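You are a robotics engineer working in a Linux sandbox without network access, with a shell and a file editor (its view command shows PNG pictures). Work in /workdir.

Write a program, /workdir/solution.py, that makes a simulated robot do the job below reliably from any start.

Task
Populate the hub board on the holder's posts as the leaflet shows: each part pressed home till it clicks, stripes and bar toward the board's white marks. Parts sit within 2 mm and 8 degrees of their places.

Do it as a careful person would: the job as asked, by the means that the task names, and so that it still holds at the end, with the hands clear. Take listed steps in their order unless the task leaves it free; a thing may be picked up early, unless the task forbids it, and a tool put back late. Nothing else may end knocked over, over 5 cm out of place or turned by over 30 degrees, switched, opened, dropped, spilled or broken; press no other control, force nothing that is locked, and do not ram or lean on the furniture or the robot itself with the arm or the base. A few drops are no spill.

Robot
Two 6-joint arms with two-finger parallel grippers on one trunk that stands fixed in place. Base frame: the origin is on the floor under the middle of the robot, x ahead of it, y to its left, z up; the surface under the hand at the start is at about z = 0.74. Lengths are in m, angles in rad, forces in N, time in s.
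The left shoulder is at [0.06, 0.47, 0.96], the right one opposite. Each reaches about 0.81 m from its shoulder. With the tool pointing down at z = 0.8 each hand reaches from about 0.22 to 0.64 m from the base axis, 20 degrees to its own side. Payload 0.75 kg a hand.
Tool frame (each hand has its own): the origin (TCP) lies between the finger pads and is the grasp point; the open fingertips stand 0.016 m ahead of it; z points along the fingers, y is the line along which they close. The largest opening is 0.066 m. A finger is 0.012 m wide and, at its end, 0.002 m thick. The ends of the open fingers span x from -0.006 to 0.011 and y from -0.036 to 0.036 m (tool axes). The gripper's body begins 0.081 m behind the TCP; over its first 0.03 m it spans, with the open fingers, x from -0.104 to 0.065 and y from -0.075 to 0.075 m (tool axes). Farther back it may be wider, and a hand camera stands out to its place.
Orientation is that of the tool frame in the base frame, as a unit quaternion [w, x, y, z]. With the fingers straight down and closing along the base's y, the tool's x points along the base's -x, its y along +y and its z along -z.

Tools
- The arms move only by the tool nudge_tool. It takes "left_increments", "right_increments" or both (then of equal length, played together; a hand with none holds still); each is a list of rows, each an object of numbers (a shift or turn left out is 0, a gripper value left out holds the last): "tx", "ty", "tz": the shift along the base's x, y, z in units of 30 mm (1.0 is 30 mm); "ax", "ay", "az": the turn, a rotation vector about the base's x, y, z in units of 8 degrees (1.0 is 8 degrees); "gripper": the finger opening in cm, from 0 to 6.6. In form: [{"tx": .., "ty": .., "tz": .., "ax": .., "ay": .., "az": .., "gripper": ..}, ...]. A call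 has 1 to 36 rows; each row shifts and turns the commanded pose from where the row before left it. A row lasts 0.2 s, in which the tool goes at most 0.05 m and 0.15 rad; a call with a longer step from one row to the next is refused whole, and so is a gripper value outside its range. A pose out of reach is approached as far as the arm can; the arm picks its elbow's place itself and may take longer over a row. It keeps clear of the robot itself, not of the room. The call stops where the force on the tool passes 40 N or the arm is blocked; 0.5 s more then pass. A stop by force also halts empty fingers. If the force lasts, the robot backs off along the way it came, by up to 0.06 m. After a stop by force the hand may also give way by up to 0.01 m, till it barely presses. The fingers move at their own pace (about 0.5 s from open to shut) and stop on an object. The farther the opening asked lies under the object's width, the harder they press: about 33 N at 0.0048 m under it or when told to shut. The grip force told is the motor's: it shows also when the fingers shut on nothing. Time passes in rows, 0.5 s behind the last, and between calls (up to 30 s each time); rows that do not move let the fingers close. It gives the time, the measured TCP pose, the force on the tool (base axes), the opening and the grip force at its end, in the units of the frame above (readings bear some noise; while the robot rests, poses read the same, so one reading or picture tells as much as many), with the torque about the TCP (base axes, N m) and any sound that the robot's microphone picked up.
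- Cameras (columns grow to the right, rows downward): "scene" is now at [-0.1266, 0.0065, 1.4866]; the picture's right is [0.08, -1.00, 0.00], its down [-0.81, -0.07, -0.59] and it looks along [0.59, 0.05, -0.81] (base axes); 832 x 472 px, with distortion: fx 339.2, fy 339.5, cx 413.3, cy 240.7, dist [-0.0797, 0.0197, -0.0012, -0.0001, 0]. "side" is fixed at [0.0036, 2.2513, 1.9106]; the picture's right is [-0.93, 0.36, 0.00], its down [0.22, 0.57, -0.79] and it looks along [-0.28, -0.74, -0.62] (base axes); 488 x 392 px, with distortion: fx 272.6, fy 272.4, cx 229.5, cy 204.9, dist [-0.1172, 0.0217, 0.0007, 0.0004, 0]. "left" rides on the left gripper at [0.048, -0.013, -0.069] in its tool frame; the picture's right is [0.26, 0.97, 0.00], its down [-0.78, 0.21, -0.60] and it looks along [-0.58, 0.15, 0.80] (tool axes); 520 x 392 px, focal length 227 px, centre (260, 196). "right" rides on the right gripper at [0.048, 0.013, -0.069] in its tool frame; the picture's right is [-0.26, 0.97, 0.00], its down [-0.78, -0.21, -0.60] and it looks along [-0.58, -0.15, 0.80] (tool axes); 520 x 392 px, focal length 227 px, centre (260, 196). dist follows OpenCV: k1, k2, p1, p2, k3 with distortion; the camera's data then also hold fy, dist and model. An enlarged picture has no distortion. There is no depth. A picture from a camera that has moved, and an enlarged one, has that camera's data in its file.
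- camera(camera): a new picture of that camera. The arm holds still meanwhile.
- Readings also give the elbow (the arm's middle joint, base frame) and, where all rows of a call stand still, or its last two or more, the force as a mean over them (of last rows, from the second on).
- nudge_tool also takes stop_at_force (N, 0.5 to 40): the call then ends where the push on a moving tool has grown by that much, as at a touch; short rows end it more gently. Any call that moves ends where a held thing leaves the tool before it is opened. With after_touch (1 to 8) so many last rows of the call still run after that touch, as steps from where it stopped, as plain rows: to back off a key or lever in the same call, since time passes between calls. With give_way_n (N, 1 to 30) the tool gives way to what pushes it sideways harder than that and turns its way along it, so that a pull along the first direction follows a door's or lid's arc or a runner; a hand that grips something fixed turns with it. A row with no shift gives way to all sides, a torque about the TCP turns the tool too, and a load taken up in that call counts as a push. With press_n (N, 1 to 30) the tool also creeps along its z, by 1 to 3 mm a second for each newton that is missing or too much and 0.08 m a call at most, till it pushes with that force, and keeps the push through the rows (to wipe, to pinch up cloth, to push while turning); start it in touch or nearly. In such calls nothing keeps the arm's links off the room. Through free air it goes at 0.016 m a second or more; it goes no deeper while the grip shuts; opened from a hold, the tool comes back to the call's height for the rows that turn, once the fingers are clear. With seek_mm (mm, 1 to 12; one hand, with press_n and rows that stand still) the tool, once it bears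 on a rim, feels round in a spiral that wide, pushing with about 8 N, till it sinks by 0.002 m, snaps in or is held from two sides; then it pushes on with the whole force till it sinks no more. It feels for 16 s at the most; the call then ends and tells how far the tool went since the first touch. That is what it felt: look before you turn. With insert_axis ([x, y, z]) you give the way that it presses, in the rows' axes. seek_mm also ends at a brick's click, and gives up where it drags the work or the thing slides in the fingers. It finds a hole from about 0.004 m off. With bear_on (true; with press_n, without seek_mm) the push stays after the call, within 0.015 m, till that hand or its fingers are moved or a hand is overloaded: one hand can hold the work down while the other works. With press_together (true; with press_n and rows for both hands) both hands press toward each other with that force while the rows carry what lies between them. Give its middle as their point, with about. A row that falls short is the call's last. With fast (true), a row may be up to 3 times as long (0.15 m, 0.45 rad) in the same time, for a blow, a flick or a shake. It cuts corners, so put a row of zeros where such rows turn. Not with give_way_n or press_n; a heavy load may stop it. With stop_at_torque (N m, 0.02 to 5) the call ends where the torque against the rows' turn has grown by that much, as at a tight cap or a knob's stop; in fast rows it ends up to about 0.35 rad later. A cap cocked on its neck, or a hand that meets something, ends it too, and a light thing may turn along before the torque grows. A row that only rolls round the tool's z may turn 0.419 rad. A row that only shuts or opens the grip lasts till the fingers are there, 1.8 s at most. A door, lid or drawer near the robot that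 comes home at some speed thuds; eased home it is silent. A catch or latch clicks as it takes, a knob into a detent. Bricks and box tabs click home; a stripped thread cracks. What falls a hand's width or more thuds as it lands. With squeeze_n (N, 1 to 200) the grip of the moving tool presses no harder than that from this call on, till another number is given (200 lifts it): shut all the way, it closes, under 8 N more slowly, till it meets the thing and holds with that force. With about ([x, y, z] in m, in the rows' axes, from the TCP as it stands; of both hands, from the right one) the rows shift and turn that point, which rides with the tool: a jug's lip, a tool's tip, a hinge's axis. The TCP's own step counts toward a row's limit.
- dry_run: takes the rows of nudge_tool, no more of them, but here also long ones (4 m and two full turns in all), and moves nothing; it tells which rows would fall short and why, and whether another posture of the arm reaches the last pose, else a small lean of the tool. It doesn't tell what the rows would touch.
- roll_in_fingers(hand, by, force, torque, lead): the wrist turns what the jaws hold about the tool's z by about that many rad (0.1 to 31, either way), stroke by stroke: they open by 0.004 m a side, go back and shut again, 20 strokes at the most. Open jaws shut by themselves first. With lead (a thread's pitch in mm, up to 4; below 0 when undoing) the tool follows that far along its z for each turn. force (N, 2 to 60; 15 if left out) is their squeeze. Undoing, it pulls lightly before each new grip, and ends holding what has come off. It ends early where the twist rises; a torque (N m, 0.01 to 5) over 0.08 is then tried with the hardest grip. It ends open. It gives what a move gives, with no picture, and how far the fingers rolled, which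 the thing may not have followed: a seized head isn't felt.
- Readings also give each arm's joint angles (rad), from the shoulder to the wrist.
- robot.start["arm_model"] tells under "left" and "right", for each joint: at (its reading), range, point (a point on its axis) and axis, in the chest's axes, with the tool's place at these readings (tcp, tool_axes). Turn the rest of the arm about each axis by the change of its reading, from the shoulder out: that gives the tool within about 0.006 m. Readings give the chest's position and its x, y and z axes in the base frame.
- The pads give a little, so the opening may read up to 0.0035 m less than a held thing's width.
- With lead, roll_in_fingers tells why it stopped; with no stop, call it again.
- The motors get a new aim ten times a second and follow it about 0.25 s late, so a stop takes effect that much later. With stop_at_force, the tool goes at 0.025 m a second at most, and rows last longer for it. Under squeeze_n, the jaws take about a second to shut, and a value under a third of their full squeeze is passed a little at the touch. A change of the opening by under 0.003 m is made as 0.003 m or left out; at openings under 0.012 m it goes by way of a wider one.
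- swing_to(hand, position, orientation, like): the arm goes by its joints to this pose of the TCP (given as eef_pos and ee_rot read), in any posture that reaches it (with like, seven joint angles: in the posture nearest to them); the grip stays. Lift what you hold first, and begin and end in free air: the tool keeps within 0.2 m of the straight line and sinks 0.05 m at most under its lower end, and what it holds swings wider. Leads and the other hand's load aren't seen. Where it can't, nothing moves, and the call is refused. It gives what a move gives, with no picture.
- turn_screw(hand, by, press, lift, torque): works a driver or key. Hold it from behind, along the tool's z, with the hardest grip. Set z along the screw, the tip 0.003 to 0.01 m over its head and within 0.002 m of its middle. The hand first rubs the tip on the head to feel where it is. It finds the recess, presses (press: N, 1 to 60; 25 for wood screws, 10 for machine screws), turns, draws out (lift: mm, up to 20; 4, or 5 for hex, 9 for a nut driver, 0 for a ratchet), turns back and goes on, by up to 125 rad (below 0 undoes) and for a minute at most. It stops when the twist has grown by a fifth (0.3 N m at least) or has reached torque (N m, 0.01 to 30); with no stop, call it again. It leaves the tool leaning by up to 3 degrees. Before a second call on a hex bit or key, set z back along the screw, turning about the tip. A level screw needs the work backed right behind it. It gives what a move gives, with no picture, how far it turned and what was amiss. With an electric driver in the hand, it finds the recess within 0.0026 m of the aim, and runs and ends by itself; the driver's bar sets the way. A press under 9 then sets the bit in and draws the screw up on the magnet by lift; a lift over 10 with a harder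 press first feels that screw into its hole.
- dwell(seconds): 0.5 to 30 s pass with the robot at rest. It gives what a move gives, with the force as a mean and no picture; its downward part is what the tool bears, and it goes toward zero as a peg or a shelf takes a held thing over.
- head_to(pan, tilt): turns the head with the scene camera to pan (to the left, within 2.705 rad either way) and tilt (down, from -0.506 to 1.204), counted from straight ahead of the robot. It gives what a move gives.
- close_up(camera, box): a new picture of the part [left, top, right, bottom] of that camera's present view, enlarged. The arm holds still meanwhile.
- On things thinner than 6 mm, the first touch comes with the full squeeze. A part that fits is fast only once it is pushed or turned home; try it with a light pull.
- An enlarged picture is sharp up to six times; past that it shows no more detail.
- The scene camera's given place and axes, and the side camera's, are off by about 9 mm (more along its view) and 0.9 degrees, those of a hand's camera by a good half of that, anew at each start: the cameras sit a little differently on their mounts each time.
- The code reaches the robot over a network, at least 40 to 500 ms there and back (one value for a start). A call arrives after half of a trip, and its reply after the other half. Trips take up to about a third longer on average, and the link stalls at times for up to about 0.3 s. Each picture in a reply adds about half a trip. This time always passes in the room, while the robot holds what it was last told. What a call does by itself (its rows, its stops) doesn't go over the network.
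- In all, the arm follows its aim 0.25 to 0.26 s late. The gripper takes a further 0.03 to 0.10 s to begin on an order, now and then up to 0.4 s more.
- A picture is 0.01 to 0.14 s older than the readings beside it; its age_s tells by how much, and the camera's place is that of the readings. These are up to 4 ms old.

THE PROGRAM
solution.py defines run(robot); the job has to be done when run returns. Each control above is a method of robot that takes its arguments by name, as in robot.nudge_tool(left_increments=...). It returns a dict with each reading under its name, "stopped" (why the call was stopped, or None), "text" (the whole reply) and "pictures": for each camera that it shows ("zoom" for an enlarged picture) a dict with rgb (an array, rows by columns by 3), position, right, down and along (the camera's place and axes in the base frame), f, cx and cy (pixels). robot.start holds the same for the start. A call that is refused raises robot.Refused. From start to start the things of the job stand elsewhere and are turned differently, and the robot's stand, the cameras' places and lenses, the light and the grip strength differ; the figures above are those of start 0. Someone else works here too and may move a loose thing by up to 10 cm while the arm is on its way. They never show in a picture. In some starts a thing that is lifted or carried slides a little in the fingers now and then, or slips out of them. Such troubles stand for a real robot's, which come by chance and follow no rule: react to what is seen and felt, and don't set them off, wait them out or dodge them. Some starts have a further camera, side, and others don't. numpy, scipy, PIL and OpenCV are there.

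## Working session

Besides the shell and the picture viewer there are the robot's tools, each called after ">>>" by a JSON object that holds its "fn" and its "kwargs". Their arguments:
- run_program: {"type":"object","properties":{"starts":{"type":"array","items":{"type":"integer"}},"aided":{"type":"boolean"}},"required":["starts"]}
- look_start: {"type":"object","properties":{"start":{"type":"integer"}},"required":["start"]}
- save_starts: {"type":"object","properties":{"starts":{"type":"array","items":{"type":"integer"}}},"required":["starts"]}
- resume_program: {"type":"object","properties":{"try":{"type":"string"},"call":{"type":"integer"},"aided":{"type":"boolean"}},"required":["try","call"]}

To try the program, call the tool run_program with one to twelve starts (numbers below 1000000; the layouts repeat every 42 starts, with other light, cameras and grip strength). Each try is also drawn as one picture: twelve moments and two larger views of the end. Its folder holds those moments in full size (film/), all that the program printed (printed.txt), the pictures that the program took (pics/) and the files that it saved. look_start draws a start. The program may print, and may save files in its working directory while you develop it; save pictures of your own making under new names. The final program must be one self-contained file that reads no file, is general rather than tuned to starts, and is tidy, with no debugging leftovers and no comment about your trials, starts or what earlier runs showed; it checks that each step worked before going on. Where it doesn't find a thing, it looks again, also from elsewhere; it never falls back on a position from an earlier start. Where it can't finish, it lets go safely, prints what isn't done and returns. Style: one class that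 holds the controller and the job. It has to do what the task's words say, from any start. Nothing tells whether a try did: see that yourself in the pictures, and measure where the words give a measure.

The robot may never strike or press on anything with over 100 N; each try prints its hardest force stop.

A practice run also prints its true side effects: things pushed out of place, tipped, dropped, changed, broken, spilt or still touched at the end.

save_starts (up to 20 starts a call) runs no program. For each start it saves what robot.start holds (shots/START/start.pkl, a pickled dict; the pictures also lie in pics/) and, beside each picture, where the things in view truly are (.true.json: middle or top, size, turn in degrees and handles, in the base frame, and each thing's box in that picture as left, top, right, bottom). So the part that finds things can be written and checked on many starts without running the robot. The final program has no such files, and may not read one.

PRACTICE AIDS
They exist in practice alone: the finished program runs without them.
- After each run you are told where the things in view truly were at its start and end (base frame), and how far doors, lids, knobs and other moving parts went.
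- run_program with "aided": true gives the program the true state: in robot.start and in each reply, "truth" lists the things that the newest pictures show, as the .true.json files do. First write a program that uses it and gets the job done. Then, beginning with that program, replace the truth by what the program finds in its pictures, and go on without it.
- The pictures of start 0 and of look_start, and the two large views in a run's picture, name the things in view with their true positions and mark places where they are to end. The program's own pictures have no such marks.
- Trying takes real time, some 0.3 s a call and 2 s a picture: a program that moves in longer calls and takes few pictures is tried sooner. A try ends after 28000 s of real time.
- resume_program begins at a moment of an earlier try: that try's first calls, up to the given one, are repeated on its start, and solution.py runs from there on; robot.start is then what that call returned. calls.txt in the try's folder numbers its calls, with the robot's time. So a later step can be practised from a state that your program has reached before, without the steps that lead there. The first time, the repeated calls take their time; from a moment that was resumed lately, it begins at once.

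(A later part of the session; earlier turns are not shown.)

```bash
cd /workdir; ls src; wc -l src/*; cat src/g_parts.py
```

```text
a_geom.py
b_kit.py
c_vision.py
d_plan.py
e_job.py
f_find.py
g_parts.py
   295 src/a_geom.py
   269 src/b_kit.py
   393 src/c_vision.py
   183 src/d_plan.py
   491 src/e_job.py
   269 src/f_find.py
   531 src/g_parts.py
  2431 total

    def views_of_hold(self, hand, watched=None):
        """Views of a held part from the hand's own camera and from the other's, the latter lined up on the fingers."""
        arm = self.arms[hand]
        point = middle_of(arm.part.kind, self.tool(hand) @ arm.part.hold)
        pictures = [self.picture(hand, point, 46)]
        if watched:
            watched.screens = self.screens(HANDS)
            offset, found = register(view_of(watched, point, 25), finger_model(arm.gap), self.tool(hand), 3)
            watched.camera = shift(-offset * (found > 4)) @ watched.camera
            pictures.append(watched)
        return [view_of(picture, point, 25, aim) for picture, aim in zip(pictures, (.1, .5))]

    def fit_hold(self, hand, views, from_below=False):
        """Find how a part sits in a hand; true if the views show that clearly.

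        How the coil is turned about its axis shows only from below; other views leave that as it is.
        """
        arm, tool = self.arms[hand], self.tool(hand)
        kind, hold = arm.part.kind, arm.part.hold
        model, spread, blind = part_model(kind), doubt([.06, .2, .06], [1.5, .4, 1.5], tool), kind == 'coil' and not from_below
        rolls = [0.] if blind or not PARTS[kind].round else np.arange(0, np.pi, .2) if from_below else np.arange(-.6, .7, .3)
        pivots, rolls = grid(np.arange(-.72, .73, .08), rolls)
        near = about(spin(EY, pivots), TIP - 3 * EZ) @ hold @ spin(EZ, rolls)
        spread[:3, :3] += .2 ** 2 * rolls.any() * np.outer(*[(tool @ hold)[:3, 2]] * 2)
        for guesses, reach in ((near, 4), (hold_guesses(kind, arm.gap), 9)):
            T = search(model, tool @ guesses, views, reach, keep=8)
            aside = apply(inverse(tool) @ T, PARTS[kind].size[2] / 2 * EZ)[:, 1]
            T = np.concatenate([[tool @ hold], shift(-np.outer(aside - np.clip(aside, -.7, .7), tool[:3, 1])) @ T])
            fits = refine(model, np.concatenate([T, *lookalikes(kind, T[:2, None])]), views, doubt=spread)
            fit = max(fits, key=lambda fit: fit.score - norm(middle_of(kind, fit.pose) - middle_of(kind, tool @ hold))
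                      - 4 * norm(twist(inverse(tool @ hold) @ fit.pose) * [1, 1, 1 - .7 * from_below]))
            if fit.share > .42:
                arm.part.hold = inverse(tool) @ fit.pose @ spin(EZ, -blind * twist(inverse(tool @ hold) @ fit.pose)[2])
                return True
        return False

    def check_hold(self, hand):
        """Measure a hand's hold, with the other hand's help if need be; true if that succeeds."""
        part = self.arms[hand].part
        made_out = self.fit_hold(hand, self.views_of_hold(hand))
        for _ in range(2):
            if not made_out:
                made_out = self.fit_hold(hand, self.views_of_hold(hand, self.watch(hand)))
                self.setbacks += not made_out
        return self.check_pins(hand) if made_out and part.kind == 'coil' else made_out

    def check_pins(self, hand):
        """Measure a hold with the part's pins turned toward the other hand's camera; true if that succeeds."""
        other, part = OTHER[hand], self.arms[hand].part
        around, slant = grid(np.arange(12) * np.pi / 6, (.55, .7))
        views = self.mount(other) @ spin(EX, .4) @ shift(150 * EZ) @ spin(EZ, around) @ spin(EX, slant)
        meeting = self.plan_meeting(hand, hold_set(views, 0., 0.), 0)
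        if meeting is None:
            return False
        self.make_room(hand, meeting.q, 50)
        self.travel(hand, meeting.q)
        T = self.tool(hand) @ part.hold
        self.travel(other, self.solve(other, T @ inverse(meeting.offer.hold)), 66)
        return self.fit_hold(hand, self.views_of_hold(hand, self.picture(other, middle_of(part.kind, T), 46)), True)

    def make_room(self, hand, q, distance):
        """Park the other arm if it is within some distance of where this one is to go."""
        if self.apart(hand, q) < distance:
            self.park(OTHER[hand])

    def watch(self, hand, marks=()):
        """A picture, by the other hand, of the part that this one holds and of some further places."""
        arm = self.arms[hand]
        kind, T = arm.part.kind, self.tool(hand) @ arm.part.hold
        pins = np.array([(x, y, -3.) for x, y in PARTS[kind].pins])[[0, 1, -2, -1]]
        marks = np.vstack([apply(T, np.vstack([pins, np.outer((.2, .5, .8), PARTS[kind].size[2] * EZ)])), *marks])
        return self.look(middle_of(kind, T), 46, [self.lens(hand)], (135, 170, 210), (.3, .5, .75), marks)

    # ------------------------------------------------------------ planning

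    def open_seats(self):
        """The seats still to fill, in the leaflet's order and within a step from the robot's middle outward."""
        side = self.plates['mat'][1, 3]
        return [seat for step in STEPS for seat in sorted(step, key=lambda seat: abs(side - seat[1])) if seat not in self.filled]

    def seat_poses(self, seat):
        return [self.plates['board'] @ seat_pose(seat) @ spin(EZ, i * np.pi) for i in range(PARTS[seat[0]].turns)]

    def rate_at_seat(self, hand, holds, seat, clearance=1.6):
        """The holds by which a hand can press a part home, with the way round that it then sits."""
        holds = with_cost(holds, pressing_cost(holds) + 7 * wobbly(seat[0], holds.width), index=np.arange(len(holds.cost)))
        return joined([self.rate(hand, with_cost(holds, 0., way_round=np.full(len(holds.cost), i)), T, clearance)
                       for i, T in enumerate(self.seat_poses(seat))])

    def takers(self, seat):
        """For each hand, a varied choice of the holds by which it can press a part home."""
        rated = {hand: self.rate_at_seat(hand, upright_holds(seat[0]), seat) for hand in HANDS}
        return {hand: subset(holds, self.cheapest(holds.cost, 700, 4.)) for hand, holds in rated.items()}

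    def plan_pick(self, part, seat, takers, relay):
        """The cheapest way to bring a loose part to a seat: its cost, and the hand and the hold to begin with.

        Relay is the cost of laying the part down once more on the way.
        """
        self.map_room(part)
        plans = [Record(cost=np.inf)]
        for hand in HANDS:
            picks = self.rate(hand, picking_holds(part.kind, part.pose), part.pose)
            cost, direct = picks.cost + relay, self.rate_at_seat(hand, picks, seat)
            np.minimum.at(cost, direct.index, direct.cost)
            covered = apply(inverse(picks.hold), TIP - 4 * EZ)[:, 2] - 3 * picks.hold[:, 2, 2]
            sample = np.concatenate([self.cheapest(picks.cost + k * covered, 8, 2.5) for k in (1.2, .5, .2, 0)])
            for i in sample if len(takers[OTHER[hand]].cost) else ():
                if picks.cost[i] + HANDOVER_COST < cost.min():
                    onward = takers[OTHER[hand]].cost + crossing_cost(picks.hold[i], picks.width[i], takers[OTHER[hand]])
                    cost[i] = min(cost[i], picks.cost[i] + HANDOVER_COST + np.sort(onward)[:3].mean())
            plans += [Record(cost=cost[i], hand=hand, part=part, pick=subset(picks, i), rough=False) for i in self.cheapest(cost)]
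        if min(plan.cost for plan in plans) > relay + 6:
            plans.append(self.plan_lift(part, relay))
        self.map_room()
        return min(plans, key=lambda plan: plan.cost)

    def plan_lift(self, part, relay=0.):
        """The cheapest way to lift a loose part only to lay it down elsewhere."""
        self.map_room(part)
        plans = [Record(cost=np.inf)]
        for rough, hand in product((False, True), HANDS):
            if not rough or min(plan.cost for plan in plans) > relay + 8:
                picks = self.rough_picks(hand, part) if rough else self.rate(hand, picking_holds(part.kind, part.pose), part.pose)
                plans += [Record(cost=picks.cost[i] + relay, hand=hand, part=part, pick=subset(picks, i), rough=rough)
                          for i in self.cheapest(picks.cost)]
        self.map_room()
        return min(plans, key=lambda plan: plan.cost)

    def rough_picks(self, hand, part):
        """Grips from any side on a part that is hard to get at, found by varying the best ones again and again."""
        points, centre = hull_points(part.kind), apply(part.pose, PARTS[part.kind].size[2] / 2 * EZ)
        tools = shift(centre) @ level_tools(np.arange(24) * np.pi / 12, np.arange(-1, 1.1, .2)) @ shift(-TIP)
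        for spread in (1.4, 1.2, 1., 1., .7, .5, .3):
            steps = self.random.normal(0, spread, (1600, 6))
            tools = self.random.choice(tools, len(steps)) @ about(shift(2.5 * steps[:, :3]) @ turn(.1 * steps[:, 3:]), TIP)
            across = apply(inverse(tools) @ part.pose, points)[..., 1]
            tools, width = tools @ shift(np.outer((across.max(1) + across.min(1)) / 2, EY)), np.ceil(np.ptp(across, axis=1))
            holds, room = inverse(tools) @ part.pose, np.tile(headroom(self.reliefs[3], tools, FINE_BODY_SKIN) / 2, (2, 1))
            for w in np.unique(width):
                room[0, width == w] = headroom(self.reliefs[0], tools[width == w], finger_skin(w - 1, 7.))
            skew = 1 - np.abs(holds[:, 1, :3]).max(1)
            cost = (5 + strain(hand, self.solve(hand, tools)) + 15 * skew + 12 * tools[:, 2, 1] ** 2
                    + 30 / (bite(part.kind, holds)[0] + .1) + 3 * np.maximum(2 - room, 0).sum(0))
            best = np.argsort(cost)[:50]
            picks = Record(tool=tools[best], hold=holds[best], width=width[best], cost=cost[best], travel=np.full(50, 6.))
            tools = picks.tool
        return with_cost(picks, np.where(room[:, best].min(0) > -2.5, 0, np.inf))

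    def plan_meeting(self, giver, offers, standoff=STANDOFF):
        """Where the hands best meet, and by which of the holds on offer the other one comes to the part; or None."""
        taker, part = OTHER[giver], self.arms[giver].part
        x, y, z = grid(self.plates['mat'][0, 3] - np.array([110, 70]), (-45, 0, 45), (795, 820, 850, 880))
        T = pose(Rotation.random(9000, self.random).as_matrix(), np.c_[x, y, z][self.random.integers(len(x), size=9000)])

        def postures(hand, tools):
            (near, near_cost), (far, far_cost) = (self.in_free_air(hand, tools @ shift(-back * EZ)) for back in (0, standoff))
            cost = (near_cost + far_cost) / 2 + .15 * np.abs(near - self.arms[hand].q).max(1)
            return near, far, np.where(np.abs(near - far).max(1) < .6, cost, np.inf)
        q, _, cost = postures(giver, T @ inverse(part.hold))
        live, plans = cost < 3, []
        T, q, cost = T[live], q[live], cost[live] + (T[live, 2, 3] - 795) / 50
        for offer in (subset(offers, i) for i in self.cheapest(offers.cost, 14, 1.)):
            near, far, total = postures(taker, T @ inverse(offer.hold))
            total += offer.cost + cost
            total[(self.apart(taker, near, q, 3) < 3) | (self.apart(taker, far, q) < 14)] = np.inf
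            plans += [Record(cost=total[i], offer=offer, q=q[i]) for i in self.cheapest(total)]
        return min(plans, key=lambda plan: plan.cost, default=None)

    def free_places(self):
        """A few level, open places in front of the holder, the best first."""
        mat = self.plates['mat']
        u, v = grid(np.arange(-200, 201, 8), np.arange(-135, 1, 8))
        places = apply(mat, np.c_[u, v, 0 * u])
        places[:, 2] = height_at(self.ground, places)
        radii = np.array([9, 13, 18, 24, 30])
        around = places[:, None, None] + radii[:, None, None] * direction(np.arange(18) * np.pi / 9)
        rise = height_at(self.reliefs[3], around) - places[:, 2, None, None]
        room = np.cumprod((rise < .5).all(2), 1).sum(1) * (height_at(self.ground, around[:, :2]) > places[:, 2, None, None] - .5).all((1, 2))
        taken = (within(footprint(self.plates['holder'], HOLDER_SIZE)[:, :2], places[:, :2], 14)
                 | (height_at(self.reliefs[12], places) > np.minimum(places[:, 2], FOAM_TOP) + 1))
        cost = np.where((room > 1) & ~taken, -room, np.inf)
        return [places[i] for y in (-70, 0, 70) for i in self.cheapest(cost + norm(places[:, :2] - (370, y)) / 50)]

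    # ------------------------------------------------------------ handling the parts

    def pick_up(self, plan):
        """Take a loose part, after a last look at it from the hand that comes for it.

        One that stands in holes is drawn out with a light grip, so that it does not jam.
        """
        hand, part, pick, arm = plan.hand, plan.part, plan.pick, self.arms[plan.hand]
        up = unit(EZ - pick.tool[:3, 1] * pick.tool[2, 1])
        self.travel(hand, self.solve(hand, shift(35 * up) @ pick.tool), pick.width + 18)
        point = middle_of(part.kind, part.pose)
        fit = track(part_model(part.kind), part.pose, [view_of(self.picture(hand, point, 50), point, 25, .05)], 5,
                    doubt([.03, .03, .06], [2.5, 2.5, .15]))
        self.loose = [other for other in self.loose if other is not part]
        self.losses.append((part.kind, point))
        self.map_room()
        if fit.share < .45:
            raise RuntimeError(f'a {part.kind} is not where it was')
        T = shift(middle_of(part.kind, fit.pose) - point) @ about(spin(EZ, twist(fit.pose @ inverse(part.pose))[2]), point) @ pick.tool
        T[2, 3] = pick.tool[2, 3]
        pins = apply(part.pose, hull_points(part.kind)[:2])
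        in_holes = (pins[:, 2] < height_at(self.reliefs[0], pins) - 1.5).all()
        squeeze = GENTLE if plan.rough or wobbly(part.kind, pick.width) else FIRM
        self.close_on(hand, T, pick.width, pick.travel, -12 * up, plan.rough, LIGHT if in_holes else squeeze)
        hold = inverse(self.tool(hand)) @ fit.pose
        hold[1, 3] -= apply(hold, PARTS[part.kind].size[2] / 2 * EZ)[1] * (not plan.rough)
        arm.part = Record(kind=part.kind, hold=hold, known=False if plan.rough else None, pins_seen=False)
        self.losses.pop()
        self.withdraw(hand, 38 * EZ)
        if in_holes:
            arm.squeeze = squeeze
            self.grip(hand, 0)

    def plan_rest(self, hand, attitudes):
        """A few ways for a hand to let its part go at each of the open places, in any of these attitudes."""
        part, plans, drops = self.arms[hand].part, [], np.repeat((.5, 2.5, 6.), len(attitudes))
        lowest = apply(attitudes, hull_points(part.kind))[..., 2].min(1)
        for place in self.free_places():
            T = np.tile(shift(place - middle_of(part.kind, attitudes) * [1, 1, 0] - np.outer(lowest, EZ)) @ attitudes, (3, 1, 1))
            holds = with_cost(subset(one_hold(part.kind, part.hold), np.zeros(len(T), int)), drops, pose=T)
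            holds = self.rate(hand, holds, shift(np.outer(drops, EZ)) @ T)
            plans += [subset(holds, i) for i in self.cheapest(holds.cost, 6, 4.)]
< truncated lines 244-265 >
...kind, plan.pose), [part.kind])
        if found:
            found.just_laid = True
            self.losses.pop()
            self.loose.append(found)
            self.map_room()

    def hand_over(self, giver, meeting):
        """Let the other hand take the held part by a hold that suits its seat."""
        taker, part, offer = OTHER[giver], self.arms[giver].part, meeting.offer
        self.make_room(giver, meeting.q, 50)
        self.travel(giver, meeting.q)
        self.grip(giver, 0)
        goal = self.tool(giver) @ part.hold @ inverse(offer.hold)
        self.travel(taker, self.solve(taker, goal @ shift(-STANDOFF * EZ)), offer.width + 16)
        self.follow(taker, [self.straight(taker, self.tool(taker), goal @ shift(-28 * EZ))], 12.)
        self.grip(taker, offer.width + 16)
        picture = self.picture(taker, middle_of(part.kind, self.tool(giver) @ part.hold), 46)
        seen_from = picture.camera
        part.known = self.fit_hold(giver, self.views_of_hold(giver, picture))
        T = self.tool(giver) @ part.hold
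        takers = subset(meeting.takers, norm(twist(inverse(goal) @ T @ inverse(meeting.takers.hold))) < .45)
        cost = takers.cost + crossing_cost(part.hold, self.arms[giver].gap + 1, takers)
        cost += 3 * norm(twist(inverse(goal) @ T @ inverse(takers.hold))) + strain(taker, self.solve(taker, T @ inverse(takers.hold)))
        if not part.known or cost.min(initial=np.inf) == np.inf:
            self.withdraw(taker, -40 * goal[:3, 2])
            raise RuntimeError(f'a {part.kind} cannot be handed over as it is held')
        offer, T = subset(takers, cost.argmin()), seen_from @ inverse(picture.camera) @ T
        goal = T @ inverse(offer.hold)
        self.close_on(taker, goal, offer.width, 7, 11 * goal[:3, 2])
        self.arms[taker].part = Record(kind=part.kind, hold=inverse(self.tool(taker)) @ T, known=None, pins_seen=part.pins_seen)
        self.arms[taker].part.hold[1, 3] = offer.hold[1, 3]
        self.let_go(giver, 6)
        self.draw_apart(giver)

    # ------------------------------------------------------------ seating a part

    def measure_at_seat(self, hand, seat, pulled_from=None):
        """Measure the board and the held part in the same two views; true if the part is made out.

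        If the board has come up with a part that was pulled at, the part is put back and let go.
        """
        arm, model, (width, depth, height) = self.arms[hand], board_model(self.filled), PARTS[seat[0]].size
        holes = apply(self.seat_poses(seat)[0], np.array([(x, y, 1.) for x, y in PARTS[seat[0]].pins[:2]]))
        arm.squeeze = FIRM
        self.grip(hand, 0)
        if arm.gap < 1.5:
            raise RuntimeError(f'a {seat[0]} has slipped out')
        views = self.views_of_hold(hand, self.watch(hand, holes))
        body = placed(self.tool(hand) @ arm.part.hold, [box_solid(np.array([-width, width, -depth, depth, 0, 2 * height]) / 2)])
        beside = [Record(**{**vars(view), 'screens': view.screens + placed(inverse(view.camera), body)}) for view in views]
        fit = track(model, self.plates['board'], beside, 4, doubt([.002, .002, .02], [3, 3, 1.5]))
        if fit.share < .42 or abs(fit.pose[2, 3] - BOARD_ON_POSTS) > 3.5:
            if pulled_from is not None:
                self.follow(hand, [self.straight(hand, self.tool(hand), pulled_from)], 6., learning=0)
                self.abandon(hand, 4)
            self.withdraw(hand, 30 * EZ)
            self.park(hand)
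            self.sight_holder()
            self.plates['board'] = self.board_home()
            self.map_room()
            raise RuntimeError('the board is not where it was')
        self.plates['board'], self.plates['holder'] = fit.pose, fit.pose @ shift((HOLDER_TOP - BOARD_ON_POSTS) * EZ)
        self.map_room()
        for view, print_view in zip(views, beside):
            view.camera, view.doubt = shift(-register(print_view, model, fit.pose, 1.)[0]) @ view.camera, .08
        return self.fit_hold(hand, views)

    def feel_in(self, hand, home, wander):
        """Tap the pins on the board, correcting each tap by the last, until they drop into their holes."""
        arm = self.arms[hand]
        length = pin_length(arm.part.kind)
        for gain in (.6, .5, .45, .4, .4, .35, .35, .35):
            aside = np.r_[self.random.normal(0, wander, 2), 0]
            self.come_in(hand, shift(aside + (length - TAP_DEPTH) * EZ) @ home @ inverse(arm.part.hold), -(TAP_DEPTH + 4) * EZ, 0)
            error = apply(self.tool(hand) @ arm.part.hold, -length * EZ) - home[:3, 3]
            if error[2] < -1.6:
                return
            arm.bias = arm.bias - np.r_[(error - aside)[:2] * gain, error[2] > .6]

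    def press(self, hand, point, way):
        """Press straight down with a point of the tool, step by step, till there is a snap or it has sunk by way."""
        arm, snaps = self.arms[hand], self.snaps
        q, start = arm.q, apply(self.tool(hand), point)
        give = -jacobian(hand, q + arm.calibration[:6], point)[2] / STIFFNESS
        with suppress(RuntimeError):
            for force in range(8, 52, 3):
                self.send(hand, [q + force * give], rest=1)
                moved = apply(self.tool(hand), point) - start
                if self.snaps > snaps or norm(arm.force) > 36 or moved[2] < -way or norm(moved[:2]) > 2.5:
                    break
        self.send(hand, [arm.q], rest=1)

    def press_on_top(self, hand, seat, travel):
        """Let go of a part that stands in its holes, and press it home with the shut fingertips."""
        T, snaps = self.tool(hand), self.snaps
        edge = TIP + np.clip(-T[2, 0] / .1, -1, 1) * (TIP_HIGH - TIP_LOW) / 2 * EX
        top = apply(self.seat_poses(seat)[0], (hull_points(seat[0])[:, 2].max() + 1.5) * EZ)
        T = shift(top - apply(T, edge)) @ T
        self.abandon(hand, travel)
        self.withdraw(hand, (T[2, 3] + 10 - self.tool(hand)[2, 3]) * EZ)
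        self.grip(hand, 0)
        for _ in range(3):
            self.settle(hand, shift(4 * EZ) @ T, -8 * EZ, .8, 8)
            self.come_in(hand, shift(-2 * EZ) @ T, -8 * EZ, 0)
            self.press(hand, edge, 3.5)
            self.withdraw(hand, 8 * EZ)
            if self.snaps > snaps:
                return
        raise RuntimeError(f'a {seat[0]} does not snap')

    def work_in(self, hand, seat, option):
        """Bring the held part over its seat, feel it into its holes and press it till it is home.

        A part that stands in its holes but resists is gripped anew, so that it can straighten, and at last pressed on its top.
        """
        arm, kind, snaps, presses, pulled_from = self.arms[hand], seat[0], self.snaps, 0, None
        length = pin_length(kind)
        self.travel(hand, self.solve(hand, shift(28 * EZ) @ option.tool))
        self.come_in(hand, shift((length + 5) * EZ) @ option.tool, -7 * EZ)
        for attempt in range(12):
            made_out, pulled_from = self.measure_at_seat(hand, seat, pulled_from), None
            home = self.seat_poses(seat)[option.way_round]
            offset = inverse(home) @ self.tool(hand) @ arm.part.hold
            tips = apply(offset, -length * EZ)
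            leeway = 2.2 if tips[2] < -2 and kind != 'chip' else 1.
            entered = (tips[2] < -1.2 and norm(tips[:2]) < leeway
                       and abs(twist(offset)[2]) < leeway * (.25 if PARTS[kind].round else .09))
            if self.snaps > snaps or made_out and entered and presses == 2 and offset[2, 3] < .4:
                return
            if entered and presses == 2 and tips[2] < -2.2:
                return self.press_on_top(hand, seat, option.travel)
            if entered and presses < 2:
                if presses and tips[2] < -2:
                    self.grip(hand, arm.gap + 4)
                    self.grip(hand, 0)
                self.press(hand, arm.part.hold[:3, 3], offset[2, 3] + 1)
                presses += 1
            elif tips[2] < -1:
                presses, pulled_from = 0, self.tool(hand)
                self.withdraw(hand, (4 - tips[2]) * EZ)
            elif not made_out:
                raise RuntimeError(f'the held {kind} is not made out')
            elif option.way_round in self.rate_at_seat(hand, one_hold(kind, arm.part.hold), seat, -.3).way_round:
                presses, hover = 0, shift((length + 2.2) * EZ) @ home @ inverse(arm.part.hold)
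                self.make_room(hand, self.solve(hand, hover), 8)
                self.settle(hand, hover, -8 * EZ, 1.1)
                self.feel_in(hand, home, .05 * attempt + .01)
            else:
                raise RuntimeError(f'the hold of a {kind} does not suit its seat')
            if self.snaps > snaps:
                return
        arm.part.known = False
        raise RuntimeError(f'a {kind} does not go into its holes')

    def insert(self, hand, seat, option):
        """Seat the held part and let it go."""
        snaps = self.snaps
        try:
            self.work_in(hand, seat, option)
        except RuntimeError:
            if self.snaps == snaps:
                raise
        self.filled += (seat,)
        self.map_room()
        self.let_go(hand, option.travel)
        self.withdraw(hand, 32 * EZ)

    def advance(self, seat):
        """Take the next step toward filling a seat; true once it is filled."""
        if seat in self.filled:
            return True
        kind, hand, relay = seat[0], self.carrier(), RELAY_COST + 3 * min(self.setbacks, 3)
        if hand is None:
            parts, takers = self.search_for(kind), self.takers(seat)
            plans = [self.plan_pick(part, seat, takers, relay) for part in parts]
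            plan = min(plans, key=lambda plan: plan.cost, default=Record(cost=np.inf))
            if plan.cost == np.inf:
                raise RuntimeError(f'no {kind} is within reach')
            return self.pick_up(plan)
        part = self.arms[hand].part
        if part.known is None:
            part.known = self.check_hold(hand)
        if part.known and part.kind == kind:
            options = self.rate_at_seat(hand, one_hold(kind, part.hold), seat, .2)
            takers = self.rate_at_seat(OTHER[hand], upright_holds(kind), seat)
            offers = with_cost(takers, crossing_cost(part.hold, self.arms[hand].gap + 1, takers))
            if options.cost.min(initial=np.inf) < min(offers.cost.min(initial=np.inf) + HANDOVER_COST, relay) + 3:
                if kind in KEYED and not part.pins_seen:
                    part.known = part.pins_seen = self.check_pins(hand)
                    return False
                return self.insert(hand, seat, subset(options, options.cost.argmin()))
            meeting = self.plan_meeting(hand, offers)
            if meeting:
                meeting.takers = takers
                return self.hand_over(hand, meeting)
        self.setbacks += .5
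        return self.put_down(hand)

    # ------------------------------------------------------------ the whole job

    def bring_near(self):
        """Take the next step toward moving the parts that the growing board would cut off; true when none is left."""
        if self.carrier():
            return self.put_down(self.carrier())
        self.survey()
        board, filled, plans = self.plates['board'], self.filled, []
        for part in self.loose if self.setbacks < 5 else ():
            if apply(inverse(self.plates['holder']), part.pose[:3, 3])[1] > -75:
                last = max(i for i, step in enumerate(STEPS) if any(seat[0] == part.kind for seat in step))
                self.plates['board'], self.filled = self.board_home(), tuple(sum(STEPS[:last + 1], []))
                later = self.plan_lift(part).cost
                self.plates['board'], self.filled = board, filled
                plan = self.plan_lift(part)
                plans += [plan] if later > max(9, plan.cost + 2) else []
        return self.pick_up(min(plans, key=lambda plan: plan.cost)) if plans else True

    def stand_clear(self):
        """Take the next step toward having both hands empty and parked; true once they are."""
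        hand = self.carrier()
        if hand:
            return self.lower_board(hand) if self.arms[hand].part.kind == 'board' else self.put_down(hand)
        self.park_both()
        return True

    def recover(self):
        """After a setback, find out what the hands still hold, and bring them clear of each other and of the table."""
        for hand, arm in self.arms.items():
            if arm.part is not None:
                self.grip(hand, 0)
                if arm.gap > 1.5:
                    arm.part.known = arm.part.known and None
                    continue
                if arm.part.kind == 'board':
                    self.plates['board'] = self.tool(hand) @ arm.part.hold
                    self.plates['board'][2, 3] = BOARD_ON_RISERS
                else:
                    self.losses.append((arm.part.kind, apply(self.tool(hand), TIP)))
            if arm.pinching or arm.part is not None:
                self.let_go(hand, 5)
        if norm(apply(self.tool('left'), TIP) - apply(self.tool('right'), TIP)) < STANDOFF - 15:
            self.draw_apart(OTHER[self.carrier() or 'left'])
        for hand, arm in self.arms.items():
            if self.lowest(hand, arm.q) < SAFE_HEIGHT - 25:
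                self.make_room(hand, self.solve(hand, shift(30 * EZ) @ self.tool(hand)), 5)
                self.withdraw(hand, 30 * EZ)

    def persist(self, tries, step, *arguments):
        """Repeat a step until it tells that its aim is met, recovering from what goes wrong."""
        self.setbacks, trouble = 0, None
        for _ in range(tries):
            try:
                if trouble:
                    self.recover()
                trouble = None
                if step(*arguments):
                    return
            except (RuntimeError, ValueError, self.robot.Refused) as error:
                self.setbacks, trouble = self.setbacks + 1, error
        raise RuntimeError(trouble or 'a step took too many tries')

    def assemble(self):
        """Do the whole job, or as much of it as can be done."""
        try:
            self.persist(4, self.calibrate)
            self.persist(4, self.survey, set(PARTS), .17)
            self.persist(24, self.bring_near)
            self.persist(16, self.mount_board)
            self.persist(4, self.survey, set(PARTS))
            self.persist(24, self.bring_near)
            for seat in self.open_seats():
                self.persist(36, self.advance, seat)
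        except (RuntimeError, TimeoutError) as trouble:
            print(f"Not done, as {trouble}: {', '.join(seat[0] for seat in SEATS if seat not in self.filled)}.")
        self.deadline = np.inf
        try:
            self.persist(8, self.stand_clear)
        except RuntimeError as trouble:
            print(f'The hands are not clear, as {trouble}.')


def run(robot):
    HubAssembler(robot).assemble()
```

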